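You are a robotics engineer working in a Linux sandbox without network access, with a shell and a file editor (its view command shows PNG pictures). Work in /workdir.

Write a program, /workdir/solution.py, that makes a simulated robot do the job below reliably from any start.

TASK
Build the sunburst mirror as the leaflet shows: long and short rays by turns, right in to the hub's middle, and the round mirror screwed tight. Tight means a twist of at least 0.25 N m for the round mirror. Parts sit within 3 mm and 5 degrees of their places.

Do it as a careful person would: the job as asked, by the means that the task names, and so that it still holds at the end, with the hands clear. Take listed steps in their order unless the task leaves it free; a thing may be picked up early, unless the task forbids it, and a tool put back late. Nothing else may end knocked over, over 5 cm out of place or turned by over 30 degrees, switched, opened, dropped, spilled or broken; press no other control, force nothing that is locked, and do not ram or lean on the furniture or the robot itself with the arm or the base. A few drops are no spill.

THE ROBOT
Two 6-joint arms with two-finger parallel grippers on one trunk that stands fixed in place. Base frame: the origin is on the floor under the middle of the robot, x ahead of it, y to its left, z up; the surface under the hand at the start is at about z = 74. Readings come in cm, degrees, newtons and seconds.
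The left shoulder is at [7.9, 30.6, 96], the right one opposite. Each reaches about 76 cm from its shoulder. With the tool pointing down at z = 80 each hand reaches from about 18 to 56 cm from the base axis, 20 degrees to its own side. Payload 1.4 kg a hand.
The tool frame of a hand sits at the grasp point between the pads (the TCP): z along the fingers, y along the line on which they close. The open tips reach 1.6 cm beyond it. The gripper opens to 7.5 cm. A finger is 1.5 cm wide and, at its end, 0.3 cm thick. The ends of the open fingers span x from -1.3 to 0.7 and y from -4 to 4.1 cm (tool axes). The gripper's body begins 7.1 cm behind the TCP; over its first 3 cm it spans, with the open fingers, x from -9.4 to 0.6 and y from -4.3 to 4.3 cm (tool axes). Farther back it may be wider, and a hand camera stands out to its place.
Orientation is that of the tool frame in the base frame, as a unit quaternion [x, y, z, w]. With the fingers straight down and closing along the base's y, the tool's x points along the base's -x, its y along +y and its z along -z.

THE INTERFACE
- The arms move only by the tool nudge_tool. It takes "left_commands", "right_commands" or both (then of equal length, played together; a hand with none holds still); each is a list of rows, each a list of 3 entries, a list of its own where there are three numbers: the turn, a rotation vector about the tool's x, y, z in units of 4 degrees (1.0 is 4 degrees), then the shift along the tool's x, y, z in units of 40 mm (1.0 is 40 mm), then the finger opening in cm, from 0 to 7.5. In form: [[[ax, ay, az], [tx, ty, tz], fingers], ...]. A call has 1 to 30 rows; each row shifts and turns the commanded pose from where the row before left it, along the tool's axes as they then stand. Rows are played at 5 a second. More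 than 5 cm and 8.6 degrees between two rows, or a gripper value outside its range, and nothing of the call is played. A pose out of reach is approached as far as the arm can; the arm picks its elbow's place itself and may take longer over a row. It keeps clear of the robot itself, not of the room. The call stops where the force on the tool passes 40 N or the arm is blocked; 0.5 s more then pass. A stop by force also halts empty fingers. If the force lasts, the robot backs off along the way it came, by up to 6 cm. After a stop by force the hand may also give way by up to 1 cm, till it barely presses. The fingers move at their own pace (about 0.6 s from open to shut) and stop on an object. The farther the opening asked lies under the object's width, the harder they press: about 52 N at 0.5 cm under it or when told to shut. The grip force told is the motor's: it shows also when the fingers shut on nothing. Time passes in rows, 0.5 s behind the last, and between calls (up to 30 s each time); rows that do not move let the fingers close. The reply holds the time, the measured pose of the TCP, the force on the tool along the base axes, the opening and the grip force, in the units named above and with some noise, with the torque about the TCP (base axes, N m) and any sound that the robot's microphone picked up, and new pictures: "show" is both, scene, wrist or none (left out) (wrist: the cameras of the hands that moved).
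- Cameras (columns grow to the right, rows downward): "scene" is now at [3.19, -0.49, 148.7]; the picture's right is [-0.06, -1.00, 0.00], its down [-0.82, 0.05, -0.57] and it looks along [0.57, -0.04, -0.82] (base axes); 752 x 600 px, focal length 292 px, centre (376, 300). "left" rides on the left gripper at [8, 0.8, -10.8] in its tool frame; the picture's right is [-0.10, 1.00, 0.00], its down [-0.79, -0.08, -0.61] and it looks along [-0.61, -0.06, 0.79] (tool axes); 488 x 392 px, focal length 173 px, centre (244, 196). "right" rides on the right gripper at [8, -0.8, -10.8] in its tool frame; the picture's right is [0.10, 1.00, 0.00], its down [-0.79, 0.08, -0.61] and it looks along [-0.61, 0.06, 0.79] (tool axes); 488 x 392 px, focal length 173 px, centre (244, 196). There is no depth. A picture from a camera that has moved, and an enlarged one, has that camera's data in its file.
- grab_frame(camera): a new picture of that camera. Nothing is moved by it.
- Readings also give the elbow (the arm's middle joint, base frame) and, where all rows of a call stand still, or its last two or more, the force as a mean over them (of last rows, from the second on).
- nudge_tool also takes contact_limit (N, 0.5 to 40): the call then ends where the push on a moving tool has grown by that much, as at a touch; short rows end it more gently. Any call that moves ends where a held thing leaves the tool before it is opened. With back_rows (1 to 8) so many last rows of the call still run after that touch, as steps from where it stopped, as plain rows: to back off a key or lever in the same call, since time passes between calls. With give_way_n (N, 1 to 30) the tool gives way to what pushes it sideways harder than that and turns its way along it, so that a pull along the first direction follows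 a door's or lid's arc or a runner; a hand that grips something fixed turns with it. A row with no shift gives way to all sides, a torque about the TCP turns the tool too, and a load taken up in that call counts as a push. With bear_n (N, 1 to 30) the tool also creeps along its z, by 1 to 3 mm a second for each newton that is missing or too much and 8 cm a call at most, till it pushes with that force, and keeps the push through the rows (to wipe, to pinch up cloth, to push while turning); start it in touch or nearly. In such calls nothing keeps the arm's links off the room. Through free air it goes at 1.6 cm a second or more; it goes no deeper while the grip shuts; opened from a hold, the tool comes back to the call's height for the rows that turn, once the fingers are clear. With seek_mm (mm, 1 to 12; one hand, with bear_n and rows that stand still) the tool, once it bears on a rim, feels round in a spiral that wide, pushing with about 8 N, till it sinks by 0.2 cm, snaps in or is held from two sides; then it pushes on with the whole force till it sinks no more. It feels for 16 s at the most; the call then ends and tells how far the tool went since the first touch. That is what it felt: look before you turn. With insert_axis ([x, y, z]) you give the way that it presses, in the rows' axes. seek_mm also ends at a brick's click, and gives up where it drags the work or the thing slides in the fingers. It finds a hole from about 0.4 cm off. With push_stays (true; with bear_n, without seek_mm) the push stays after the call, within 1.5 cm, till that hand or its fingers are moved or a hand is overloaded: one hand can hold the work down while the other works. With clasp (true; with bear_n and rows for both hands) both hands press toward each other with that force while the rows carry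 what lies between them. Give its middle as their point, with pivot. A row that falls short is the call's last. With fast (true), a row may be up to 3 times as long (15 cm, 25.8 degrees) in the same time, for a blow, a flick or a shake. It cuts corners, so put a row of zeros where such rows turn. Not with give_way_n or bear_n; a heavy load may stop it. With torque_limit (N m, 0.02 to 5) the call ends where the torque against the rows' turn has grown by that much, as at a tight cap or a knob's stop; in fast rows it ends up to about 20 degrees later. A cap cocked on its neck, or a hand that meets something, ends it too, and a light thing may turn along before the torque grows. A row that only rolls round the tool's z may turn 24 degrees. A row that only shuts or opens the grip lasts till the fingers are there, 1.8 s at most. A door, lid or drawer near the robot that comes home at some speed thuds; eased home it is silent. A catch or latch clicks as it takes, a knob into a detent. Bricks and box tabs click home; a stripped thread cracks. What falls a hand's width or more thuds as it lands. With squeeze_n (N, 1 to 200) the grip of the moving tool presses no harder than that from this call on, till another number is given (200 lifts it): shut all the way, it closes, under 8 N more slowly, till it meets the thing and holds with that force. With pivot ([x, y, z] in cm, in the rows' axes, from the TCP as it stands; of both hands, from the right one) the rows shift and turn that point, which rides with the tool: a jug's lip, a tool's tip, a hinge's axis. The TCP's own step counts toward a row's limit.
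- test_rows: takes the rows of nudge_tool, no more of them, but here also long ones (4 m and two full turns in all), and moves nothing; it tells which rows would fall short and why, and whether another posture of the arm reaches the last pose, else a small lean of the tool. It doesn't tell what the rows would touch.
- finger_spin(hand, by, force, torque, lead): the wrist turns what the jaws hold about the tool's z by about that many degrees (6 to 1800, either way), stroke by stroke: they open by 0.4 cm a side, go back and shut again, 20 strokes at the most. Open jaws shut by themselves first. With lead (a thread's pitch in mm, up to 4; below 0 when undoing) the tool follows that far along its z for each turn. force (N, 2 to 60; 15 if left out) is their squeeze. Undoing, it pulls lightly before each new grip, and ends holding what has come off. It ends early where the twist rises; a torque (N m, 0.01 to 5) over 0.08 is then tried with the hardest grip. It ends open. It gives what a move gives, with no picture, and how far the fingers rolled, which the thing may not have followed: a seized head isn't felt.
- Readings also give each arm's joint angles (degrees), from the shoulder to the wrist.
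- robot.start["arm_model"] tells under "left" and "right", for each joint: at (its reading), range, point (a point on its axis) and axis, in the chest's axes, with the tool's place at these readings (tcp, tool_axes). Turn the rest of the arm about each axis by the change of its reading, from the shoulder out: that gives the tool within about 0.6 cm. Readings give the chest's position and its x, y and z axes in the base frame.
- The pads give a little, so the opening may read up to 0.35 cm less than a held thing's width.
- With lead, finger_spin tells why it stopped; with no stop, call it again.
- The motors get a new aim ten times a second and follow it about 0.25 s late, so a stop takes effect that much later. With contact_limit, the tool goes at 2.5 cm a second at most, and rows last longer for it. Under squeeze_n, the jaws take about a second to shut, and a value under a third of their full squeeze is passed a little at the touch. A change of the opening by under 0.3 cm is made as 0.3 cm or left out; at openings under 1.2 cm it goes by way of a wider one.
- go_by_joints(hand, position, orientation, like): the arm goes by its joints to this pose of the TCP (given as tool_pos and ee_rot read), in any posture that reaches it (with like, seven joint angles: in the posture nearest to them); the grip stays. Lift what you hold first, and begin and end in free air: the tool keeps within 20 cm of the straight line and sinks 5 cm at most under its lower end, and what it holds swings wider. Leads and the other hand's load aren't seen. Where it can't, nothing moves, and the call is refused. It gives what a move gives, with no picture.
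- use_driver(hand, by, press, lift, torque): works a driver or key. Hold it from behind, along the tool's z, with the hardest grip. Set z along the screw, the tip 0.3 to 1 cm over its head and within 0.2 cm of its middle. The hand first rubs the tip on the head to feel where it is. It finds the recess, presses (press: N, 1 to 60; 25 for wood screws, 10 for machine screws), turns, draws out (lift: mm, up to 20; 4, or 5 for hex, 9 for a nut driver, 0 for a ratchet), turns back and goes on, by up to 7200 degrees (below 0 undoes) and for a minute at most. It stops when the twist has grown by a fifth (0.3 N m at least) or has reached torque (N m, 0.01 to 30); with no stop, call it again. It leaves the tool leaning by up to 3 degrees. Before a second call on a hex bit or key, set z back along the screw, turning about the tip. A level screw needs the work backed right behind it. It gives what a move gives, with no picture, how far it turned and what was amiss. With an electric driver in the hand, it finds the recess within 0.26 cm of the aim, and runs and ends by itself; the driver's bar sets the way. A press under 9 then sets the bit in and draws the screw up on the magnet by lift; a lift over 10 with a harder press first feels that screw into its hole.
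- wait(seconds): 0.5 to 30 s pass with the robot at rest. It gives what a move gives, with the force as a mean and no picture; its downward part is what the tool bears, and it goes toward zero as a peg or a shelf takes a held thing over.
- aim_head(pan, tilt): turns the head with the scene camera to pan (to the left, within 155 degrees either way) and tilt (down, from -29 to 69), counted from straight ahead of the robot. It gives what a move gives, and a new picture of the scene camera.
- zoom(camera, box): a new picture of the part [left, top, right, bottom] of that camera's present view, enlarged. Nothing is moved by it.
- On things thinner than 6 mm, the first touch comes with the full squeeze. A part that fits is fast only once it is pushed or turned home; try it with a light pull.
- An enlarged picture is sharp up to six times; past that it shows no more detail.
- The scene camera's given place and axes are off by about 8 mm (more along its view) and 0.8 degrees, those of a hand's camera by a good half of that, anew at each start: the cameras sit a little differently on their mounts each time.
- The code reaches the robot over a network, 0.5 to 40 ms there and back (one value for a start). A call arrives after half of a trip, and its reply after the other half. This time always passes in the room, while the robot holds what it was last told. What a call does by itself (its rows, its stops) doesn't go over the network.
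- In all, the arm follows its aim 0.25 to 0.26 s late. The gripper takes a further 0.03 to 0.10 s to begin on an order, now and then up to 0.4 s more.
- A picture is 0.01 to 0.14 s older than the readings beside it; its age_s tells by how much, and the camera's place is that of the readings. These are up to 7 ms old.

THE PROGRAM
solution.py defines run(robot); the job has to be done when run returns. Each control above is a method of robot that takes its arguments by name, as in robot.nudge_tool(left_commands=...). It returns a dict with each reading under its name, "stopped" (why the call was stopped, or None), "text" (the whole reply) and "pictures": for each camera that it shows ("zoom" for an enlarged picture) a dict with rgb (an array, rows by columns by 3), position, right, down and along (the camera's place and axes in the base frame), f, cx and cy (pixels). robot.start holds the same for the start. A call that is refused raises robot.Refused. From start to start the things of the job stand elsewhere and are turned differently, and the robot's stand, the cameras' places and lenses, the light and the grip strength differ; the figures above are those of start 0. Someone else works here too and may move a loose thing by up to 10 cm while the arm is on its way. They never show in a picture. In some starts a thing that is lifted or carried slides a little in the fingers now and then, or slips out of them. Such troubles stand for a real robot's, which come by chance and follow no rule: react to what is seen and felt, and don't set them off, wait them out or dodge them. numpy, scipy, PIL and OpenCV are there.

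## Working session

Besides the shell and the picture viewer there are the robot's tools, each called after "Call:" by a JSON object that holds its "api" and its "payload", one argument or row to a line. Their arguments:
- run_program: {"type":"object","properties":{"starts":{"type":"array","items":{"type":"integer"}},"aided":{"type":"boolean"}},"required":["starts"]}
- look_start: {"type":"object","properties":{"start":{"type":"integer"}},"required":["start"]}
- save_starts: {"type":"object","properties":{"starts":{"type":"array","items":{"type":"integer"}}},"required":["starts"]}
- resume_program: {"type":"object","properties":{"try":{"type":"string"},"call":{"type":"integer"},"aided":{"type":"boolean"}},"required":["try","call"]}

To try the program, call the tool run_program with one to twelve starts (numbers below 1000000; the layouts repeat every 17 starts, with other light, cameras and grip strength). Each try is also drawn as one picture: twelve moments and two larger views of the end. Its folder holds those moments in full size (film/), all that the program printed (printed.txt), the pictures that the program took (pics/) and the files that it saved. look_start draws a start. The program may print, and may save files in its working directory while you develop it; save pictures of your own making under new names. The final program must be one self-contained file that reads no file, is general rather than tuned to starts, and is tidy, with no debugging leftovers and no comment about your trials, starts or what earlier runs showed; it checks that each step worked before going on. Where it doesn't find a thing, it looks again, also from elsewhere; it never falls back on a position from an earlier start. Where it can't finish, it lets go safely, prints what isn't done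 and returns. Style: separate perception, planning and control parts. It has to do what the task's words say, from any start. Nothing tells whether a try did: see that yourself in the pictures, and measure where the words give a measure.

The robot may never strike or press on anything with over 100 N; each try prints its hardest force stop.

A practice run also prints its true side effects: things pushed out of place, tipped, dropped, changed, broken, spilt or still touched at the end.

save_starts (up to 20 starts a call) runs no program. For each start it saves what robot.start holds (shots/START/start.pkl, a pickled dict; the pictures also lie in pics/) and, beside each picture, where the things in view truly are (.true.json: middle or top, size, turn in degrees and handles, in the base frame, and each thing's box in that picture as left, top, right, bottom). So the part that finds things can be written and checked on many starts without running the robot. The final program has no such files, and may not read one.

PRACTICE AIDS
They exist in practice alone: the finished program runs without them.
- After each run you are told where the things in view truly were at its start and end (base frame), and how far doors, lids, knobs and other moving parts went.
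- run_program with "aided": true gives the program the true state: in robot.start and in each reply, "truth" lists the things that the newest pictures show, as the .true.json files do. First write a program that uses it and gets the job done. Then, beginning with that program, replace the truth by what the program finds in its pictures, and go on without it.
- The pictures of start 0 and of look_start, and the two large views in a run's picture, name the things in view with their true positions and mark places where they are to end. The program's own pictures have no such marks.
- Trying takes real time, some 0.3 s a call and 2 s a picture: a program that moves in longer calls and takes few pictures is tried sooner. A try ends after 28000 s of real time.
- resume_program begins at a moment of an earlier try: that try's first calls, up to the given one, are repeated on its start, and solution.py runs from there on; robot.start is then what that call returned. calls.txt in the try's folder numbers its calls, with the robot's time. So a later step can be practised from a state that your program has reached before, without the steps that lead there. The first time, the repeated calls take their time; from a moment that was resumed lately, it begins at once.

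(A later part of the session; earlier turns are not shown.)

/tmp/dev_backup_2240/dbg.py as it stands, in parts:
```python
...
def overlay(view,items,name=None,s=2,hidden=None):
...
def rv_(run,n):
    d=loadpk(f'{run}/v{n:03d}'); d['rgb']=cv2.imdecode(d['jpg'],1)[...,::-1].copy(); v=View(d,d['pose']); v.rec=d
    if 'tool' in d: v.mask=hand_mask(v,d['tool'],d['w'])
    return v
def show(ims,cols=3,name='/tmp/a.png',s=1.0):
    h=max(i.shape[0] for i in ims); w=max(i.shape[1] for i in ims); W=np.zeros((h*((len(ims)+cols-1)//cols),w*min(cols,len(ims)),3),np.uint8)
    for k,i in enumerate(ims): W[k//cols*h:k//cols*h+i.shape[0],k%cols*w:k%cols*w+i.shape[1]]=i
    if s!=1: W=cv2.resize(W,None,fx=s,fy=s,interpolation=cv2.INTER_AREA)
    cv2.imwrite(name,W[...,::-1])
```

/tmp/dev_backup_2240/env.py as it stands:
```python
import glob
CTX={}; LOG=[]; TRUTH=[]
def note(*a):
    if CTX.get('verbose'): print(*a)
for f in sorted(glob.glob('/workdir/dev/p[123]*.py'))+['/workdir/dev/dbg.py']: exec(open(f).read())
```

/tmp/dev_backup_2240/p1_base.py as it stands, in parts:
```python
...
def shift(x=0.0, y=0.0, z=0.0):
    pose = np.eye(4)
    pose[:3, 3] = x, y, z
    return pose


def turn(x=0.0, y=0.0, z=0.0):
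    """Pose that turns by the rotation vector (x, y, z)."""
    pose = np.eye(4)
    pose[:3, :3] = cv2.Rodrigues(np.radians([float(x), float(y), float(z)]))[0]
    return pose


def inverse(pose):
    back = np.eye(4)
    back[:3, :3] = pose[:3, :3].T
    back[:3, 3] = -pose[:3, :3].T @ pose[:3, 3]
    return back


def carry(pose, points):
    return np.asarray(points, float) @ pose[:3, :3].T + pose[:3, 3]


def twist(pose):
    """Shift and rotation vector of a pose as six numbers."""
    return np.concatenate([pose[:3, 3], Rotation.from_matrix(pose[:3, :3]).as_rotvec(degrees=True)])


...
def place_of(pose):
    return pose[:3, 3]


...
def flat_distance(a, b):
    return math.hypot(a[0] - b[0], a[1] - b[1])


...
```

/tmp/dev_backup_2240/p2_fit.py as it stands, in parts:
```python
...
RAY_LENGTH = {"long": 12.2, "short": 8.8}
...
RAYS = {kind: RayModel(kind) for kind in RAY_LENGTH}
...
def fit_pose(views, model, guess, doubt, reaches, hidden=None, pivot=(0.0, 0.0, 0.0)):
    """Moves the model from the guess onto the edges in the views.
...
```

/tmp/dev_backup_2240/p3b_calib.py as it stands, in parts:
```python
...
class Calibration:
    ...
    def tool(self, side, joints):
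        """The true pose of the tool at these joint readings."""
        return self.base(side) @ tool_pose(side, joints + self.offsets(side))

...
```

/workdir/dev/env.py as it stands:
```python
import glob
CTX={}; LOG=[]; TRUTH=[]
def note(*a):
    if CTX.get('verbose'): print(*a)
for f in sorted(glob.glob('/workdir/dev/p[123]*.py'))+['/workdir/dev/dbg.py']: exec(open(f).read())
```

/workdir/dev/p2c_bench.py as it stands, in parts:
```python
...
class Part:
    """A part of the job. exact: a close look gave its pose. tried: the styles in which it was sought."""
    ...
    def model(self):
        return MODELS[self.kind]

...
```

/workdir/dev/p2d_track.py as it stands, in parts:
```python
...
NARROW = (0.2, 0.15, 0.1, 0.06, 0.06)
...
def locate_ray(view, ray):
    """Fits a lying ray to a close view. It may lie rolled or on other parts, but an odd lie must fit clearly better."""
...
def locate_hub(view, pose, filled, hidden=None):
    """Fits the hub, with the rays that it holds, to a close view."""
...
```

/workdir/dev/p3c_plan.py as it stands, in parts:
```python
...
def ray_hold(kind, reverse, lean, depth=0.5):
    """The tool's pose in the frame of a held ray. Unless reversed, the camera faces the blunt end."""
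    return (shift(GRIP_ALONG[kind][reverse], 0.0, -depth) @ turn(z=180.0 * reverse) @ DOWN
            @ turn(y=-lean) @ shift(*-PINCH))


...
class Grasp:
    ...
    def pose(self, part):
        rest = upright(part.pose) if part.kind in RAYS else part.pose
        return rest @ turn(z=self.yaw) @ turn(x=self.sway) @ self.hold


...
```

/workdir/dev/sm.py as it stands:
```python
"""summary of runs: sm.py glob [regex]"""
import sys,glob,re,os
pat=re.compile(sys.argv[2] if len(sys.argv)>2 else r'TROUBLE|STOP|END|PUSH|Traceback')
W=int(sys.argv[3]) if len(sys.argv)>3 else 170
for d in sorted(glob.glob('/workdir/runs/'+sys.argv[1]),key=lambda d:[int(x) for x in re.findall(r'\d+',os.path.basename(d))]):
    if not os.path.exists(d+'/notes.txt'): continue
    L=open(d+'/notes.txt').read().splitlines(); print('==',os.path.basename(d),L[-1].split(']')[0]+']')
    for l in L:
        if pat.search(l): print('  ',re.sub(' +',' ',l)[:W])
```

Call:
{"api": "run_program", "payload": {
  "starts": [2,4,5,6],
  "aided": true
}}

```text
start 2: the program ran to its end; ended at 1181 s after 790 calls; force stops 0; side effects: none; picture: runs/036_start2/film.png
truly, at the start (base frame, cm): slotted hub middle [32.3, -6.3, 75.6], turned 31.0 degrees; long ray middle [21.3, 29.0, 75.8], turned -85.0 degrees; short ray middle [20.8, -26.7, 76.0], turned -92.0 degrees; long ray middle [25.9, 25.1, 76.0], turned 95.0 degrees; short ray middle [25.1, -26.9, 76.0], turned -92.0 degrees; long ray middle [30.2, 25.4, 76.0], turned 95.0 degrees; short ray middle [29.5, -27.0, 76.0], turned -92.0 degrees; long ray middle [34.6, 25.8, 76.0], turned 95.0 degrees; short ray middle [33.8, -27.2, 76.0], turned -92.0 degrees; long ray middle [38.9, 26.2, 76.0], turned 95.0 degrees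; short ray middle [38.2, -27.3, 76.0], turned -92.0 degrees; long ray middle [43.2, 26.6, 76.0], turned 95.0 degrees; short ray middle [42.5, -27.5, 76.0], turned -92.0 degrees; long ray middle [54.0, 26.5, 74.9], turned 87.0 degrees; short ray middle [59.8, -28.7, 75.0], turned 48.0 degrees; pearl rimmed plate middle [33.9, -41.9, 75.5], turned -2.0 degrees
truly, at the end (base frame, cm): slotted hub middle [34.8, -4.5, 75.7], turned 26.0 degrees; long ray middle [43.7, -8.7, 75.2], turned -24.0 degrees; short ray middle [27.4, -1.0, 75.2], turned 156.0 degrees; long ray middle [28.5, 3.2, 75.2], turned 130.0 degrees; short ray middle [33.0, -12.4, 75.2], turned -102.0 degrees; long ray middle [28.8, -12.3, 75.2], turned -127.0 degrees; short ray middle [43.0, -4.4, 75.2], turned 2.0 degrees; long ray middle [43.8, 0.0, 75.2], turned 28.0 degrees; short ray middle [32.9, 3.5, 75.2], turned 105.0 degrees; long ray middle [36.9, 5.3, 75.2], turned 79.0 degrees; short ray middle [40.0, -10.8, 75.2], turned -50.0 degrees; long ray middle [24.9, -4.6, 75.2], turned -178.0 degrees; short ray middle [27.5, -8.1, 75.2], turned -153.0 degrees; long ray middle [37.2, -14.1, 75.2], turned -75.0 degrees; short ray middle [39.9, 2.1, 75.2], turned 53.0 degrees; pearl rimmed plate middle [34.7, -4.5, 76.5], turned 59.0 degrees
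Done: the sunburst mirror is built and screwed tight.

start 4: the program ran to its end; ended at 3091 s after 1873 calls; force stops 0; side effects: none; picture: runs/036_start4/film.png
truly, at the start (base frame, cm): slotted hub middle [41.5, 10.7, 75.6], turned 77.0 degrees; long ray middle [22.3, 35.4, 76.0], turned 90.0 degrees; short ray middle [20.4, -17.0, 76.0], turned -90.0 degrees; long ray middle [26.6, 35.4, 76.0], turned 90.0 degrees; short ray middle [24.8, -17.0, 76.0], turned -90.0 degrees; long ray middle [31.0, 35.4, 76.0], turned 90.0 degrees; short ray middle [29.1, -16.9, 76.0], turned -90.0 degrees; long ray middle [35.3, 35.4, 76.0], turned 90.0 degrees; short ray middle [33.5, -16.9, 76.0], turned -90.0 degrees; long ray middle [39.7, 35.4, 76.0], turned 90.0 degrees; short ray middle [37.8, -16.9, 76.0], turned -90.0 degrees; long ray middle [44.0, 35.4, 76.0], turned 90.0 degrees; short ray middle [47.6, -21.4, 76.0], turned -83.0 degrees; long ray middle [58.1, 40.6, 74.9], turned -116.0 degrees; short ray middle [58.1, -22.4, 75.0], turned 151.0 degrees; pearl rimmed plate middle [23.8, -31.6, 75.5], turned -94.0 degrees
truly, at the end (base frame, cm): slotted hub middle [35.8, 5.8, 75.6], turned 78.0 degrees; long ray middle [54.3, 22.8, 74.9], turned -90.0 degrees; short ray middle [28.3, 2.0, 75.2], turned -152.0 degrees; long ray middle [44.8, 1.6, 75.2], turned -25.0 degrees; short ray middle [28.2, 9.2, 75.2], turned 156.0 degrees; long ray middle [25.8, 5.6, 75.2], turned -178.0 degrees; short ray middle [40.7, 12.3, 75.2], turned 53.0 degrees; long ray middle [37.8, 15.3, 75.7], turned 79.0 degrees; short ray middle [44.0, 5.9, 75.2], turned 1.0 degrees; long ray middle [38.1, -3.9, 75.2], turned -76.0 degrees; short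 ray middle [41.0, -0.6, 75.2], turned -49.0 degrees; long ray middle [44.1, 10.0, 75.7], turned 27.0 degrees; short ray middle [33.8, 13.8, 75.2], turned 104.0 degrees; long ray middle [29.5, 13.5, 75.2], turned 129.0 degrees; short ray middle [34.1, -2.5, 75.2], turned -101.0 degrees; pearl rimmed plate middle [23.8, -31.5, 75.5], turned -94.0 degrees
Looking again: a ray isn't in its slot.
Looking again: a ray isn't in its slot.
Looking again: the hub or the held ray isn't seen.
Looking again: the hub or the held ray isn't seen.
Looking again: the hub or the held ray isn't seen.
Looking again: the hub or the held ray isn't seen.
Looking again: the hub or the held ray isn't seen.
Looking again: the hub or the held ray isn't seen.
Looking again: the hub or the held ray isn't seen.
Looking again: the hub or the held ray isn't seen.
Looking again: the hub or the held ray isn't seen.
Looking again: the hub or the held ray isn't seen.
Looking again: the hub or the held ray isn't seen.
Looking again: the hub or the held ray isn't seen.
Looking again: the hub or the held ray isn't seen.
Looking again: the hub or the held ray isn't seen.
Looking again: the hub or the held ray isn't seen.
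Looking again: a short ray can't be taken as planned.
Looking again: the hub or the held ray isn't seen.
Looking again: the hub or the held ray isn't seen.
Looking again: the hub or the held ray isn't seen.
Looking again: the hub or the held ray isn't seen.
Looking again: the hub or the held ray isn't seen.
Looking again: the hub or the held ray isn't seen.
Looking again: the hub or the held ray isn't seen.
Looking again: the hub or the held ray isn't seen.
Looking again: the hub or the held ray isn't seen.
Looking again: the hub or the held ray isn't seen.
Looking again: the hub or the held ray isn't seen.
Looking again: the hub or the held ray isn't seen.
Looking again: a ray isn't in its slot.
Looking again: a long ray can't be taken as planned.
Looking again: a ray isn't in its slot.
Looking again: a ray isn't in its slot.
Looking again: a long ray can't be taken as planned.
Looking again: a ray isn't in its slot.
Looking again: the fingers missed a long ray.
Looking again: a ray isn't in its slot.
Not done, still to go on the hub: 2 x long ray, 1 x pearl plate, 1 x round mirror

start 5: the program ran to its end; ended at 1345 s after 863 calls; force stops 0; side effects: none; picture: runs/036_start5/film.png
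truly, at the start (base frame, cm): slotted hub middle [46.2, -5.6, 75.6], turned 26.0 degrees; long ray middle [27.6, 29.0, 76.0], turned 87.0 degrees; short ray middle [27.3, -26.4, 76.0], turned -90.0 degrees; long ray middle [31.9, 28.8, 76.0], turned 87.0 degrees; short ray middle [26.8, -17.1, 75.0], turned -10.0 degrees; long ray middle [36.2, 28.6, 76.0], turned 87.0 degrees; short ray middle [36.0, -26.4, 76.0], turned -90.0 degrees; long ray middle [40.6, 28.4, 76.0], turned 87.0 degrees; short ray middle [40.3, -26.4, 76.0], turned -90.0 degrees; long ray middle [44.9, 28.2, 76.0], turned 87.0 degrees; short ray middle [44.7, -26.4, 76.0], turned -90.0 degrees; long ray middle [49.3, 27.9, 76.0], turned 87.0 degrees; short ray middle [51.3, -36.8, 75.8], turned 102.0 degrees; long ray middle [62.7, 26.3, 74.9], turned -30.0 degrees; short ray middle [53.4, -26.4, 76.0], turned -90.0 degrees; pearl rimmed plate middle [37.8, -40.8, 75.5], turned -90.0 degrees
truly, at the end (base frame, cm): slotted hub middle [39.4, -0.1, 75.7], turned 21.0 degrees; long ray middle [49.3, -0.7, 75.2], turned -3.0 degrees; short ray middle [47.1, 3.0, 75.2], turned 23.0 degrees; long ray middle [30.8, 4.7, 75.2], turned 152.0 degrees; short ray middle [40.7, -8.2, 75.2], turned -80.0 degrees; long ray middle [36.6, -9.6, 75.2], turned -105.0 degrees; short ray middle [31.3, 0.4, 75.2], turned 177.0 degrees; long ray middle [37.8, 9.6, 75.2], turned 100.0 degrees; short ray middle [46.6, -4.2, 75.2], turned -28.0 degrees; long ray middle [30.2, -3.8, 75.2], turned -157.0 degrees; short ray middle [34.7, 6.6, 75.2], turned 126.0 degrees; long ray middle [46.1, 7.3, 75.2], turned 49.0 degrees; short ray middle [33.9, -6.1, 75.2], turned -131.0 degrees; long ray middle [45.1,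 -8.2, 75.2], turned -54.0 degrees; short ray middle [41.7, 7.8, 75.2], turned 75.0 degrees; pearl rimmed plate middle [39.5, -0.1, 76.5], turned -38.0 degrees
Looking again: a long ray isn't where it was seen.
Done: the sunburst mirror is built and screwed tight.

start 6: the program ran to its end; ended at 1674 s after 1127 calls; force stops 0; side effects: none; picture: runs/036_start6/film.png
truly, at the start (base frame, cm): slotted hub middle [47.0, 5.2, 75.6], turned 40.0 degrees; long ray middle [27.3, 35.4, 76.0], turned 90.0 degrees; short ray middle [27.3, -16.4, 76.0], turned -90.0 degrees; long ray middle [31.6, 35.4, 76.0], turned 90.0 degrees; short ray middle [31.6, -16.4, 76.0], turned -90.0 degrees; long ray middle [36.0, 35.4, 76.0], turned 90.0 degrees; short ray middle [36.0, -16.4, 76.0], turned -90.0 degrees; long ray middle [40.3, 35.4, 76.0], turned 90.0 degrees; short ray middle [40.3, -16.4, 76.0], turned -90.0 degrees; long ray middle [44.7, 35.4, 76.0], turned 90.0 degrees; short ray middle [46.3, -28.3, 75.8], turned 58.0 degrees; long ray middle [49.0, 35.4, 76.0], turned 90.0 degrees; short ray middle [49.0, -16.4, 76.0], turned -90.0 degrees; long ray middle [53.4, 35.4, 76.0], turned 90.0 degrees; short ray middle [71.0, -19.8, 75.0], turned -91.0 degrees; pearl rimmed plate middle [29.3, -31.0, 75.5], turned -180.0 degrees
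truly, at the end (base frame, cm): slotted hub middle [43.6, 6.5, 75.6], turned 41.0 degrees; long ray middle [44.1, -3.5, 75.2], turned -88.0 degrees; short ray middle [51.7, 5.0, 75.2], turned -11.0 degrees; long ray middle [38.7, 15.3, 75.2], turned 120.0 degrees; short ray middle [49.7, 11.9, 75.2], turned 43.0 degrees; long ray middle [32.9, 8.1, 75.2], turned 172.0 degrees; short ray middle [40.4, -1.1, 75.2], turned -114.0 degrees; long ray middle [36.0, -0.1, 75.2], turned -140.0 degrees; short ray middle [35.3, 4.2, 75.2], turned -166.0 degrees; long ray middle [51.7, 0.7, 75.2], turned -36.0 degrees; short ray middle [36.6, 11.4, 75.2], turned 146.0 degrees; long ray middle [47.5, 15.6, 75.2], turned 67.0 degrees; short ray middle [47.5, -0.8, 75.2], turned -63.0 degrees; long ray middle [53.1, 9.2, 75.2], turned 17.0 degrees; short ray middle [71.0, -19.8, 75.0], turned -91.0 degrees; pearl rimmed plate middle [29.3, -31.0, 75.5], turned -180.0 degrees
Looking again: a ray isn't in its slot.
Looking again: a long ray isn't where it was seen.
Looking again: a ray isn't in its slot.
Looking again: a ray isn't in its slot.
Looking again: a short ray can't be taken as planned.
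Looking again: a ray isn't in its slot.
Looking again: a ray isn't in its slot.
Looking again: a ray isn't in its slot.
Looking again: a short ray lies where it can't be taken.
Looking again: a short ray lies where it can't be taken.
Looking again: a short ray lies where it can't be taken.
Looking again: a short ray lies where it can't be taken.
Looking again: a short ray lies where it can't be taken.
Looking again: a short ray lies where it can't be taken.
Looking again: a short ray lies where it can't be taken.
Looking again: a short ray lies where it can't be taken.
Looking again: a short ray lies where it can't be taken.
Looking again: a short ray lies where it can't be taken.
Looking again: a short ray lies where it can't be taken.
Looking again: a short ray lies where it can't be taken.
Looking again: a short ray lies where it can't be taken.
Looking again: a short ray lies where it can't be taken.
Looking again: a short ray lies where it can't be taken.
Looking again: a short ray lies where it can't be taken.
Looking again: a short ray lies where it can't be taken.
Looking again: a short ray lies where it can't be taken.
Looking again: a short ray lies where it can't be taken.
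Looking again: a short ray lies where it can't be taken.
Looking again: a short ray lies where it can't be taken.
Looking again: a short ray lies where it can't be taken.
Looking again: a short ray lies where it can't be taken.
Looking again: a short ray lies where it can't be taken.
Looking again: a short ray lies where it can't be taken.
Looking again: a short ray lies where it can't be taken.
Not done, still to go on the hub: 1 x short ray, 1 x pearl plate, 1 x round mirror
```

```bash
cd /workdir/dev; python sm.py '036_start[25]' 'TROUBLE|STOP|END|PUSH|GAPS|Traceback' 200; for s in 2 5; do grep "TRUE" ../runs/036_start$s/notes.txt | tail -1 | cut -c1-250; done; python sm.py '036_start4' 'TROUBLE|STOP|END|PUSH|GAPS' 140 | head -14;  python sm.py '036_start6' 'TROUBLE|STOP|END|PUSH|GAPS' 140 | head -12
```

```text
== 036_start2 [790 1180s v184]
   [575 840s v152] GAPS [ 0.04 0.06 0. 0.08 0.06 0.05 0. 0.04 0.06 0.02 0.1 -0.03 0.02 -0. ] []
   [619 916s v167] GAPS [-0.02 0.08 0.04 -0.03 0.08 0.08 0.03 0.15 0.12 0.11 0.06 -0.03 0.04 -0.03] []
   [790 1180s v184] END [] True
== 036_start5 [863 1345s v224]
   [294 492s v102] TROUBLE a long ray isn't where it was seen
   [573 908s v180] GAPS [ 0.03 0.02 0.07 0.03 0.08 0.05 -0.03 -0.01 -0.01 0. 0.03 -0.03 -0.01 0.1 ] []
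   [623 985s v196] GAPS [-0.08 -0.03 -0.09 -0.04 0.01 0.02 -0.01 0.15 0.01 0.02 0.07 -0.03 -0.07 0.08] [7]
   [644 1017s v197] PUSH 7 0.15 left True 1.06 [-0.05 -0.05 -0. -0.12 0.13 0.01]
   [656 1039s v201] GAPS [ 0.09 0.01 -0.01 -0.03 0.03 -0.02 -0.01 0.19 -0.04 0.11 0. 0.01 -0.1 0.08] [7]
   [674 1060s v202] PUSH 7 0.19 left True 1.08 [-0.04 -0.03 -0.01 -0.01 0.1 -0.05]
   [686 1082s v206] GAPS [ 0.08 0.03 -0.06 0.02 0.05 0.02 0.03 -0.01 -0.02 0.08 0.04 0.02 -0.08 0.07] []
   [863 1345s v224] END [] True
[790 1180s v184] TRUE hub [34.8, -4.5, 75.7] 26.00 gaps -25:-0.06 155:-0.01 129:0.05 -103:-0.10 -128:-0.06 1:0.00 27:0.16 103:0.02 78:0.12 -50:-0.03 -179:0.00 -154:-0.06 -76:-0.00 52:0.14
[863 1345s v224] TRUE hub [39.4, -0.1, 75.7] 21.00 gaps -3:0.02 22:0.10 151:-0.05 -81:0.00 -106:0.00 176:-0.08 99:-0.07 -30:0.09 -158:0.02 125:-0.02 48:0.08 -133:-0.06 -55:0.00 74:0.03
== 036_start4 [1873 3091s v545]
   [250 435s v95] TROUBLE a ray isn't in its slot
   [328 554s v119] TROUBLE a ray isn't in its slot
   [392 651s v133] TROUBLE the hub or the held ray isn't seen
   [421 700s v141] TROUBLE the hub or the held ray isn't seen
   [594 978s v183] TROUBLE the hub or the held ray isn't seen
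   [662 1081s v198] TROUBLE the hub or the held ray isn't seen
   [695 1134s v206] TROUBLE the hub or the held ray isn't seen
   [727 1183s v215] TROUBLE the hub or the held ray isn't seen
   [787 1282s v228] STOP right None [0.1, 0.1, 2.8] [ 54.96 34.81 107.4 25.22 -5.01 29.33] [-0.09 0.19 -0.01 -0.01 -0.01 -0.06] ["right hand ou
   [788 1282s v228] STOP right None [0.2, -0.8, 2.5] [ 54.94 34.83 107.39 25.22 -5.01 29.38] [ 0.03 0.17 0.01 0. -0.18 -0.05] ["right hand out 
   [789 1283s v228] STOP right None [-0.8, -1.2, 4.5] [ 54.94 34.84 107.39 25.21 -5.01 29.39] [-0. 0.17 0. 0.01 -0.13 -0.09] ["right hand out o
   [790 1284s v228] STOP right None [0.7, -1.8, 4.1] [ 54.94 34.84 107.39 25.21 -5.01 29.39] [ 0. 0.18 0. 0. -0.14 -0.09] ["right hand out of r
   [791 1284s v228] STOP right None [-0.5, 0.8, 4.5] [ 54.93 34.84 107.38 25.19 -4.98 29.39] [ 0.01 0.18 0.01 0.02 -0.17 -0.09] ["right hand ou
== 036_start6 [1127 1620s v441]
   [252 424s v97] TROUBLE a ray isn't in its slot
   [296 500s v112] TROUBLE a long ray isn't where it was seen
   [375 616s v136] TROUBLE a ray isn't in its slot
   [465 750s v161] TROUBLE a ray isn't in its slot
   [711 1120s v219] TROUBLE a short ray can't be taken as planned
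   [732 1166s v230] TROUBLE a ray isn't in its slot
   [793 1281s v255] TROUBLE a ray isn't in its slot
   [859 1401s v278] TROUBLE a ray isn't in its slot
   [1002 1620s v316] TROUBLE a short ray lies where it can't be taken
   [1007 1620s v321] TROUBLE a short ray lies where it can't be taken
   [1012 1620s v326] TROUBLE a short ray lies where it can't be taken
```

```bash
cd /workdir/runs/036_start4; grep -n "TROUBLE" notes.txt | head -3 | cut -c1-60; awk '/SLOT/{buf=""} {buf=buf"\n"$0} /TROUBLE/{print buf; n++; buf=""; if(n>=3) exit}' notes.txt | grep -v "scores\|disc \|stacked\|checkpoint" | sed 's/  */ /g' | cut -c1-190
```

```text
161:[250 435s v95] TROUBLE a ray isn't in its slot
211:[328 554s v119] TROUBLE a ray isn't in its slot
244:[392 651s v133] TROUBLE the hub or the held ray isn't se

[216 382s v85] SLOT 3 long 77.43
[219 392s v86] long [26.46 29.83 75.4 ] ('left', False, 0.0) 0.00 0.00 3.60 0.79 [ 0.05 0.47 -0.02 0.19 0.24 -0.79] 0.97 102 pitch -2.9 true tilt 0 dz -0.31
[224 397s v86] width 1.09 [ 0.02 -0.03 -0.01 0.21 0.16 -0.06] 0.00 3.60 6.47
[227 403s v87] held [ 0.03 -0.08 0.04 -0.03 -0.21 0.17] 0.90 41 hub [-0.18 -0.08 0.05 0.06 -0.02 0.03] 0.92 195
[227 403s v87] off [ 0.61 -0.04 2.21 0.2 -0.17 0.31] [0.69 0.83 0.74]
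[231 406s v88] held [-0.01 0. 0.04 0.06 0.06 0.09] 0.91 41 hub [-0. 0.06 0.06 0.06 -0.05 -0.01] 0.90 189
[231 406s v88] off [ 0.5 -0.2 1.06 -0.33 0.07 0.28] [0.52 0. 0.74]
[233 408s v89] held [-0.02 -0.01 0.04 0.05 0.06 0.2 ] 0.90 42 hub [ 0.03 0.17 -0.07 0. 0.08 0.27] 0.88 181
[233 408s v89] in [ 0.53 0.33 0.16 1.35 -0.06 0.38]
[234 410s v89] end [ 0.03 0.2 0.28 0.5 -0.1 0.27]
[239 415s v90] check [ 0.19 0.16 0.15 -0.06 -0.26 0.34] 0.80 234
[241 416s v91] check [ 0.03 0.02 0.15 0.04 -0.27 0.03] 0.81 241
[241 416s v91] seat 3 long 78 [-0.08 0.16 0.01 -0.48 -0.05 -0.49] 0.49 42
[244 425s v92] check [-0.12 -0.07 0.01 0.19 -0.04 -0.41] 0.84 301
[246 428s v93] check [ 0.13 0.31 -0.08 0.4 0.06 0.45] 0.84 269
[248 432s v94] check [-0.08 -0.08 0. 0.22 0.12 -0.02] 0.82 399
[250 435s v95] check [ 0.14 -0.1 0.1 0.09 -0.25 -0.06] 0.84 260
[250 435s v95] seat 3 long 78 [ 0.36 0.08 -0. 0.22 -0. 0.06] 0.37 31
[250 435s v95] TROUBLE a ray isn't in its slot

[296 500s v110] SLOT 7 long -179.37
[298 505s v111] long [30.67 29.99 75.4 ] ('left', True, 0.0) 0.00 0.00 3.60 2.37 [-0.42 0.42 0.18 1.37 0.05 -1.16] 0.76 71 pitch -3.1 true tilt 0 dz -0.12
[303 511s v111] width 1.09 [-0.09 0.08 -0.05 -0.44 -0.19 -0.08] 0.00 3.60 7.22
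[306 518s v112] held [ 0.29 0.2 -1.44 0.5 -7.05 -0.64] 0.92 60 hub [-0.26 -0.39 -0.03 -0.08 0.07 -0.5 ] 0.88 344
[307 521s v112] off [ 0.65 -0.19 2.21 -0.47 -0.04 0.35] [ 1.26 -0.86 0.74]
[311 524s v113] held [ 0.05 0.09 -0.76 0.46 -4.24 -0.56] 0.92 62 hub [ 0.07 0.26 -0.01 0.02 -0.01 0.12] 0.81 184
[311 524s v113] in [ 0.47 0.47 0.2 0.75 -4.31 -0.77]
[312 527s v113] end [-0.35 -0.17 -0.03 -0.29 -0.39 0.18]
[317 533s v114] check [ 0.06 0.23 0.01 -0.1 0.35 0.43] 0.78 278
[319 536s v115] check [ 0.11 -0.06 0.1 -0.17 0.11 0.05] 0.75 286
[319 536s v115] seat 7 long -179 [ 0.12 -0.01 0.01 0.02 -0.06 -0.47] 0.18 11
[322 544s v116] check [-0.12 0.01 -0.16 0.08 0.19 -0.5 ] 0.81 291
[322 544s v116] seat 7 long -180 [ 0.61 -0.14 -0.01 0.01 -0.03 1.02] 0.41 36
[324 546s v117] check [ 0.16 0.23 -0.12 0.13 0.16 0.46] 0.79 310
[324 546s v117] seat 7 long -179 [ 0.67 0.08 0.01 -0.47 -0.01 -0.43] 0.38 30
[326 550s v118] check [-0.11 -0.05 -0.06 0.16 0.36 -0. ] 0.79 368
[328 554s v119] check [ 0.12 -0.13 0.11 -0.09 0.06 -0. ] 0.78 272
[328 554s v119] TROUBLE a ray isn't in its slot

[371 612s v130] SLOT 5 long 129.06
[375 626s v131] long [59.86 46.34 74.59] ('left', True, 15.0) 7.00 0.00 3.60 2.69 [-0.58 0.17 0.31 1.7 0.49 -0.03] 0.98 98 pitch -2.7 true tilt 3 dz 0.25
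[383 635s v131] width 1.09 [ 0.01 -0.12 -0.02 0.18 -0.14 0.11] 7.00 3.60 7.68
[387 645s v132] held [-0.22 0.02 0.12 0.09 0.11 0.03] 0.95 58 hub [ 0.03 -0.08 -0.11 0.08 0.29 -0.4 ] 0.87 385
[388 648s v132] off [ 0.66 0.15 2.23 -0.03 -0.52 -0.12] [1.58 0.39 0.74]
[392 651s v133] held [ 0.02 -0.01 0.03 0.24 0.01 -0.02] 0.91 56 hub [-0.05 0.21 0.04 0.02 -0.05 -0.03] 0.58 131
[392 651s v133] TROUBLE the hub or the held ray isn't seen
```

```bash
cd /workdir/dev; cat v.py; cat tr.py; python v.py 036_start4 1.0 89 91 93 112 113 115; grep "pitch" ../runs/036_start[2456]/notes.txt | sed 's/.*036_\(start[0-9]*\).*v\([0-9]*\)\] \(long\|short\).*pitch/\1 v\2 \3/' | awk '{d=$4+$7; if (d>1.5||d<-1.5) print}' | awk '{printf "%s ", $0; if (NR%3==0) print ""}' | sed 's/true tilt/t/g' | head -30
```

```text
import sys
exec(open('/workdir/dev/env.py').read())
show([rv_(sys.argv[1],int(n)).rgb for n in sys.argv[3:]],3 if len(sys.argv)<10 else 4,s=float(sys.argv[2]))
import sys
exec(open('/workdir/dev/env.py').read())
for n in sys.argv[2:]:
    r=rv_(sys.argv[1],int(n)).rec; T=r['truth']
    h=[t for t in T if 'hub' in t['name']]
    q=[t for t in T if 'ray' in t['name'] and 'tool' in r and flat_distance(t['centre'],place_of(r['tool']))<2.6]
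    print(n,h and (h[0]['centre'],h[0]['yaw'],h[0]['tilt']),[(t['centre'],t['yaw'],t['tilt'],round(bearing(np.subtract(t['centre'],h[0]['centre'])),1) if h else 0) for t in q], twist(r['tool'])[:3] if 'tool' in r else '')
start2 v84 long -6.4 t 4 dz -0.12 start2 v133 short -4.7 t 0 dz -0.25 ../runs/036_start2/notes.txt:[577 846s v153] plate [ 33.19 -41.56  74.79] ('right', 1, 0.0) 0.00 230 3.20 3.83 [-0.25 -0.19 -0.12  0.    0.    0.  ] 0.76 180 pitch -0.0  
../runs/036_start2/notes.txt:[623 928s v168] mirror [30.13 37.76 74.8 ] ('left', 1, 15.0) 0.00 20 7.40 5.84 [-0.39 -0.26  0.29  0.    0.    0.  ] 0.99 79 pitch -0.0  start4 v61 long -3.0 t 0 dz -0.36 start4 v71 long -3.0 t 0 dz -0.30 
start4 v78 long -3.0 t 0 dz -0.39 start4 v86 long -2.9 t 0 dz -0.31 start4 v101 long -0.2 t 42 dz -0.34 
start4 v102 long 0.1 t 42 dz -0.40 start4 v111 long -3.1 t 0 dz -0.12 start4 v125 long 0.0 t 11 dz -0.72 
start4 v147 long -7.6 t 3 dz 0.46 start4 v154 long -3.0 t 0 dz -0.39 start4 v299 short -4.8 t 0 dz -0.32 
start4 v311 short -4.8 t 0 dz -0.45 start4 v432 long -0.1 t 44 dz -0.27 start4 v433 long 0.6 t 44 dz -0.13 
start4 v439 long 2.4 t 37 dz -0.22 start4 v440 long 0.6 t 37 dz -0.44 start4 v448 long 6.9 t 6 dz -0.24 
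start4 v454 long 6.7 t 6 dz -0.23 start4 v469 long 0.1 t 10 dz -0.50 start4 v492 long 6.7 t 6 dz 0.05 
start4 v498 long 6.8 t 6 dz -0.23 start4 v504 long 6.8 t 6 dz -0.12 start4 v527 long 6.0 t 31 dz 1.19 
start4 v533 long -0.7 t 136 dz -0.09 start4 v534 long 0.4 t 136 dz -0.04 start4 v535 long -1.0 t 29 dz 0.73 
start4 v536 long -0.6 t 29 dz 0.27 start5 v165 short -4.8 t 0 dz -0.16 ../runs/036_start5/notes.txt:[575 914s v181] plate [ 37.21 -40.7   74.79] ('right', 1, 0.0) 0.00 240 3.20 4.32 [-0.4  -0.13 -0.07  0.    0.    0.  ] 0.79 193 pitch -0.0  
../runs/036_start5/notes.txt:[688 1087s v207] mirror [38.  40.5 74.8] ('left', 1, 15.0) 0.00 20 7.40 6.22 [-0.42 -0.08  0.13  0.    0.    0.  ] 0.99 78 pitch -0.0  start6 v61 long -3.0 t 0 dz -0.39 start6 v68 long -3.0 t 0 dz -0.35 
start6 v78 long -2.9 t 0 dz -0.51 start6 v86 long -3.0 t 0 dz -0.36 start6 v103 long 7.0 t 8 dz 0.06 
start6 v111 long -17.2 t 3 dz 0.86 start6 v112 long -17.2 t 3 dz 0.63 start6 v125 long -3.0 t 0 dz -0.67 
start6 v142 long 0.7 t 49 dz -0.29 start6 v143 long 0.7 t 49 dz -0.18 start6 v150 long -3.0 t 0 dz -0.33 
start6 v167 long 6.9 t 6 dz -0.14 start6 v236 long -0.3 t 31 dz -0.65 start6 v237 long 1.5 t 31 dz 0.05 
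start6 v238 long -0.6 t 31 dz -0.16 start6 v261 long 6.8 t 87 dz -0.18 start6 v296 long 1.2 t 90 dz 0.55 
```

View /tmp/a.png

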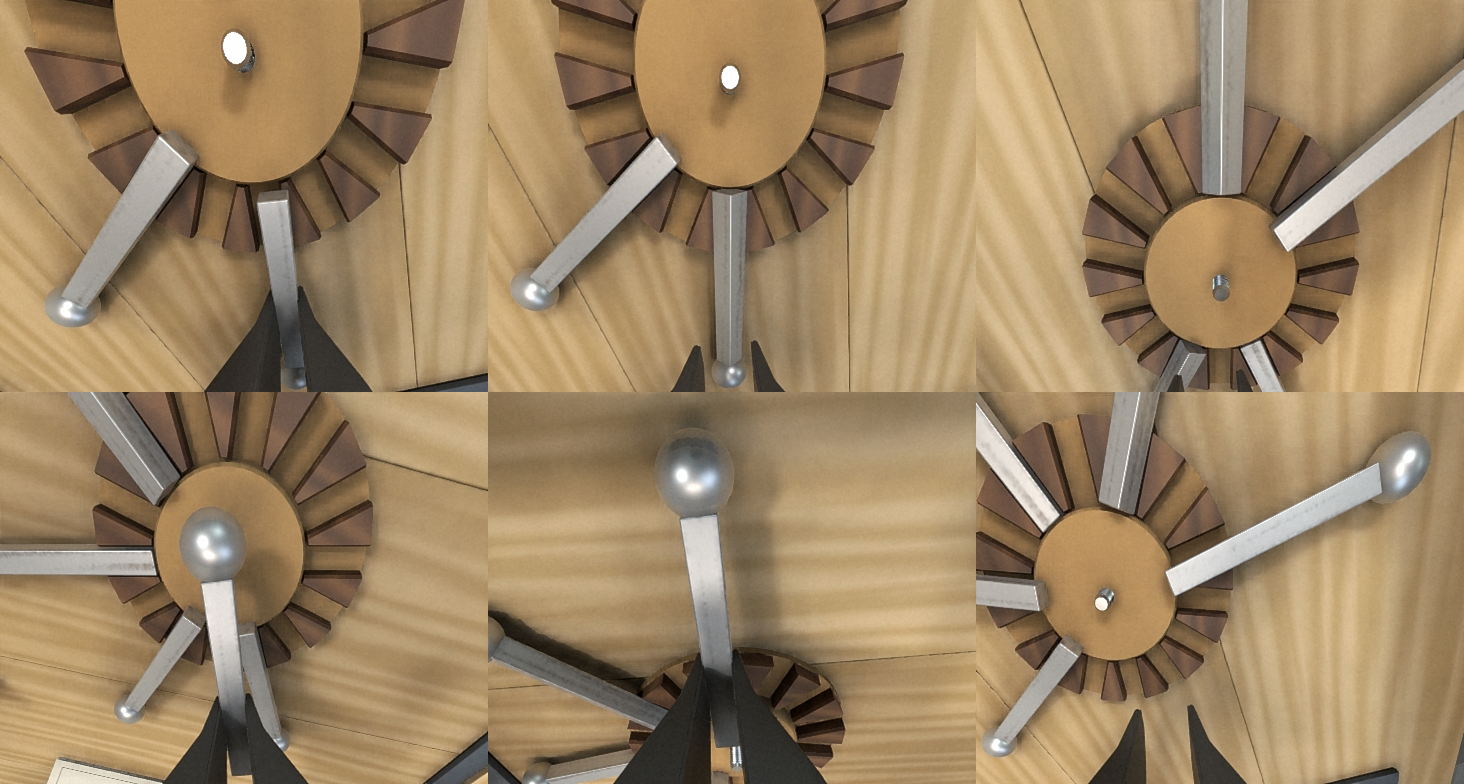

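```bash
cd /workdir/dev; python tr.py 036_start4 87 89 112 113; cat > t39.py <<'E'
exec(open('/workdir/dev/env.py').read())
import glob,re,sys
def hov(runs):
    for g in runs:
      for d in sorted(glob.glob('/workdir/runs/'+g)):
        run=d.split('/')[-1]
        for l in open(d+'/notes.txt'):
            m=re.match(r"\[\d+ \d+s v(\d+)\] (long|short) \[.*?\] \('(\w+)', (\w+), (\S+)\).*true tilt (\d+)",l)
            if not m: continue
            v=rv_(run,int(m[1])); kind=m[2]; mid=carry(v.rec['guess'],[RAY_LENGTH[kind]/2,0,0])
            t=min([t for t in v.rec['truth'] if t['name'].startswith(kind)],key=lambda t:flat_distance(t['centre'],mid))
            z=t['centre'][2]; tl=t['tilt']
            if tl%90==0 and z in (76.0,75.2): p=0.
            elif kind=='long' and z in (74.9,75.7,75.8) and tl in(3,90,177): p=-3.1
            elif kind=='short' and z in (75.0,75.8) and tl in (5,90,175): p=-4.6
            else: continue
            yield run[4:]+':'+m[1],v,Part(kind,v.rec['guess']),t,p,m[4]=='True',float(m[5])
if __name__!='x':
  R={}
  for name,v,ray,t,p,rev,lean in hov(['036_*']):
    f=locate_ray(v,ray); pv=(ray.model.length/2,0,0); out=[]
    if f.support<.6: continue
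    for dp in (-4,4):
        g=fit_pose([v],ray.model,f.pose@shift(*pv)@turn(y=dp)@inverse(shift(*pv)),[2,2,2,2,15,2],(0.3,0.2,0.15,.1,.06,.06,.06,.06),None,pv)
        out+=[-math.degrees(math.asin(g.pose[2,0]))-p, carry(g.pose,pv)[2]-t['centre'][2]]
    R.setdefault((ray.kind,rev),[]).append(out+[g.spread[4]])
  for k,r in R.items(): r=np.array(r); print(k,len(r),'median',np.median(r,0),'mad',1.48*np.median(abs(r-np.median(r,0)),0),'std',r.std(0))
E
head -12 env.py; python t39.py
```

```text
87 ([35.7, 6.1, 75.6], 77.0, 0) [([38.0, 16.1, 78.0], 77.0, 3, 77.0)] [37.28 15.82 78.81]
89 ([35.7, 6.1, 75.6], 77.0, 0) [([37.6, 16.1, 75.9], 77.0, 3, 79.2)] [36.92 16.08 76.72]
112 ([35.7, 6.1, 75.6], 77.0, 0) [([38.6, 7.3, 80.6], -162.0, 12, 22.5)] [39.95  8.36 81.83]
113 ([35.7, 6.1, 75.6], 77.0, 0) [([25.3, 5.9, 77.2], -180.0, 10, -178.9)] [26.86  6.41 78.47]
import glob
CTX={}; LOG=[]; TRUTH=[]
def note(*a):
    if CTX.get('verbose'): print(*a)
for f in sorted(glob.glob('/workdir/dev/p[123]*.py'))+['/workdir/dev/dbg.py']: exec(open(f).read())
('long', False) 21 median [-1.55 -0.18 -1.3  -0.18  0.55] mad [1.01 0.11 0.85 0.11 0.16] std [1.08 0.16 1.27 0.16 0.14]
('long', True) 12 median [ 0.58 -0.16  0.53 -0.04  0.59] mad [0.56 0.47 0.57 0.36 0.07] std [1.82 0.41 1.62 0.41 0.47]
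('short', False) 20 median [-1.67 -0.39 -1.46 -0.39  0.63] mad [0.95 0.11 0.91 0.13 0.25] std [4.11 0.16 3.63 0.17 0.76]
('short', True) 35 median [-0.42 -0.29  0.52 -0.37  1.37] mad [1.49 0.2  1.7  0.25 0.39] std [1.64 0.22 1.81 0.22 0.52]
```

```bash
cd /workdir/dev; grep -n "def " env.py dbg.py; cat > t40.py <<'E'
exec(open('/workdir/dev/env.py').read())
ims=[]
for n,c,yaw,tl in ((112,[38.6,7.3,80.6],-162,12),(113,[25.3,5.9,77.2],-180,10)):
    v=rv_('036_start4',n); tool=v.rec['tool']
    h=[t for t in v.rec['truth'] if 'hub' in t['name']][0]
    hub=locate_hub(v,shift(*h['centre'][:2],74)@turn(z=h['yaw']),{}); d=place_of(hub.pose)-[*h['centre'][:2],74]; print('hub off',d,hub.support)
    for s in (1,-1):
        p=shift(*c)@turn(z=yaw)@turn(y=s*tl)@shift(-6.1)
        f=fit_pose([v],RAYS['long'],p,[.5,.5,.3,1,.5,1],(0.5,.3)+NARROW,None,(6.1,0,0))
        g=fit_pose([v],RAYS['long'],f.pose,[2,2,2,1,15,1],NARROW+NARROW,None,(6.1,0,0))
        for q in (f,g): print(n,s,'sup %.2f %d'%(q.support,q.count),twist(inverse(p@shift(6.1))@q.pose@shift(6.1)),'in tool: grip',carry(inverse(tool)@q.pose,[4.8,0,0]),'spread',q.spread)
E
python t40.py
```

```text
env.py:3:def note(*a):
dbg.py:3:def picpose(p):
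dbg.py:5:def loadpk(n): return pickle.load(open(sorted(glob.glob('/workdir/runs/'+n+'.pkl'))[0],'rb'))
dbg.py:6:def loadv(n):
dbg.py:8:def overlay(view,items,name=None,s=2,hidden=None):
dbg.py:17:def rv_(run,n):
dbg.py:21:def show(ims,cols=3,name='/tmp/a.png',s=1.0):
hub off [-0.41  0.31 -0.03] 0.771889400921659
112 1 sup 0.56 37 [ 0.35 -0.24 -0.28  0.33 -0.1  -0.66] in tool: grip [ 0.78 -0.22  1.26] spread [0.01 0.02 0.04 0.87 0.43 0.31]
112 1 sup 0.60 41 [ 0.33 -0.26 -0.15  0.53 -1.64 -1.35] in tool: grip [ 0.77 -0.23  1.17] spread [0.01 0.02 0.04 0.87 0.47 0.21]
112 -1 sup 0.44 27 [-0.14 -0.31 -0.07  0.03 -0.04 -0.31] in tool: grip [ 0.41 -0.11  1.58] spread [0.06 0.02 0.06 0.91 0.32 0.28]
112 -1 sup 0.45 28 [-0.34 -0.27 -0.25  0.17  0.81 -0.58] in tool: grip [ 0.27 -0.12  1.81] spread [0.07 0.03 0.08 0.92 0.47 0.28]
hub off [-0.31  0.6  -0.07] 0.6467391304347826
113 1 sup 0.64 37 [ 0.16 -0.47 -0.29  0.66  0.02  0.74] in tool: grip [ 0.55 -0.03  1.31] spread [0.02 0.01 0.05 0.71 0.45 0.15]
113 1 sup 0.83 50 [ 0.19 -0.39 -0.79  1.56  5.8   1.28] in tool: grip [ 0.57 -0.1   1.68] spread [0.02 0.01 0.07 0.65 0.87 0.22]
113 -1 sup 0.39 24 [-0.27 -0.38 -0.06  0.04 -0.03 -0.06] in tool: grip [ 0.22 -0.14  1.59] spread [0.05 0.01 0.08 0.9  0.47 0.25]
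113 -1 sup 0.65 42 [-1.22 -0.3  -1.51 -0.16 10.   -0.14] in tool: grip [-0.31 -0.23  3.03] spread [0.06 0.02 0.16 0.89 1.23 0.26]
```

```bash
cd /workdir/dev; sed -n 8,16p dbg.py; cat >> t40.py <<'E'
    best=[]
    for pitch in range(-12,25,4):
      fs=[]
      for z in (-.5,0,.5):
        for x in (-1,-.5,0,.5,1):
          p=tool@inverse(ray_hold('long',True,0))@shift(4.8+x,0,z)@turn(y=pitch)@shift(-4.8)
          fs.append(fit_pose([v],RAYS['long'],p,[.5,.1,.15,1,.7,.5],(0.5,.3)+NARROW,None,(4.8,0,0)))
      f=max(fs,key=lambda f:f.support); best.append(f); print(n,pitch,'sup %.2f'%f.support,'world pitch %.1f'%-math.degrees(math.asin(f.pose[2,0])),carry(f.pose,[6.1,0,0])-d,carry(inverse(tool)@f.pose,[4.8,0,0]))
    f=max(best,key=lambda f:f.support); ims.append(overlay(v,[(RAYS['long'],f.pose)]))
show(ims,2,s=.75)
E
python t40.py | grep -v "in tool"
```

```text
def overlay(view,items,name=None,s=2,hidden=None):
    im=cv2.resize(view.rgb,None,fx=s,fy=s,interpolation=cv2.INTER_CUBIC); C=[(0,255,0),(255,0,255),(0,120,255),(255,0,0)]
    for k,(m,T) in enumerate(items):
        P=carry(T,m.edges(carry(inverse(T),view.eye))[:,:3])
        if hidden is not None: P=P[~hidden(P,view.eye)]
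        for u in view.project(P):
            if abs(u).max()<3000: cv2.circle(im,tuple(np.round((u*s-.5)*16).astype(int).tolist()),16,C[k%4],-1,cv2.LINE_AA,4)
    if name: cv2.imwrite(name,im[...,::-1])
    return im
hub off [-0.41  0.31 -0.03] 0.771889400921659
112 -12 sup 0.60 world pitch -4.6 [37.69  7.01 80.81] [ 1.69 -0.11  0.98]
112 -8 sup 0.62 world pitch -0.5 [39.12  7.48 81.03] [ 0.16 -0.08  0.85]
112 -4 sup 0.63 world pitch 2.9 [37.78  6.9  79.87] [ 1.73 -0.11  1.76]
112 0 sup 0.75 world pitch 8.0 [38.56  7.36 80.6 ] [0.76 0.02 1.01]
112 4 sup 0.80 world pitch 10.1 [38.59  7.32 80.43] [0.77 0.   1.13]
112 8 sup 0.78 world pitch 14.6 [38.64  7.19 80.07] [ 0.82 -0.11  1.4 ]
112 12 sup 0.74 world pitch 18.7 [39.02  7.24 79.86] [ 0.49 -0.13  1.57]
112 16 sup 0.72 world pitch 22.5 [38.6   7.06 79.59] [ 0.98 -0.15  1.7 ]
112 20 sup 0.65 world pitch 26.5 [38.53  7.01 79.42] [ 1.12 -0.16  1.77]
112 24 sup 0.63 world pitch 30.5 [38.75  7.2  80.19] [ 0.8  -0.13  0.95]
hub off [-0.31  0.6  -0.07] 0.6467391304347826
113 -12 sup 0.51 world pitch -3.9 [25.85  5.73 78.04] [ 0.09 -0.07  0.59]
113 -8 sup 0.54 world pitch -1.0 [25.24  5.76 76.71] [ 0.85 -0.05  1.77]
113 -4 sup 0.63 world pitch 3.4 [25.3   5.75 76.64] [ 0.79 -0.06  1.75]
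113 0 sup 0.63 world pitch 6.6 [26.4   5.74 76.64] [-0.31 -0.08  1.8 ]
113 4 sup 0.79 world pitch 10.1 [25.24  5.79 77.13] [ 0.78 -0.    1.11]
113 8 sup 0.81 world pitch 15.0 [25.54  5.67 76.53] [ 0.57 -0.13  1.62]
113 12 sup 0.74 world pitch 18.8 [25.51  5.65 76.29] [ 0.65 -0.14  1.77]
113 16 sup 0.65 world pitch 22.8 [25.2   5.64 76.24] [ 0.98 -0.14  1.69]
113 20 sup 0.65 world pitch 26.8 [25.51  5.67 77.  ] [ 0.61 -0.12  0.89]
113 24 sup 0.62 world pitch 30.9 [25.96  5.65 76.52] [ 0.26 -0.14  1.33]
```

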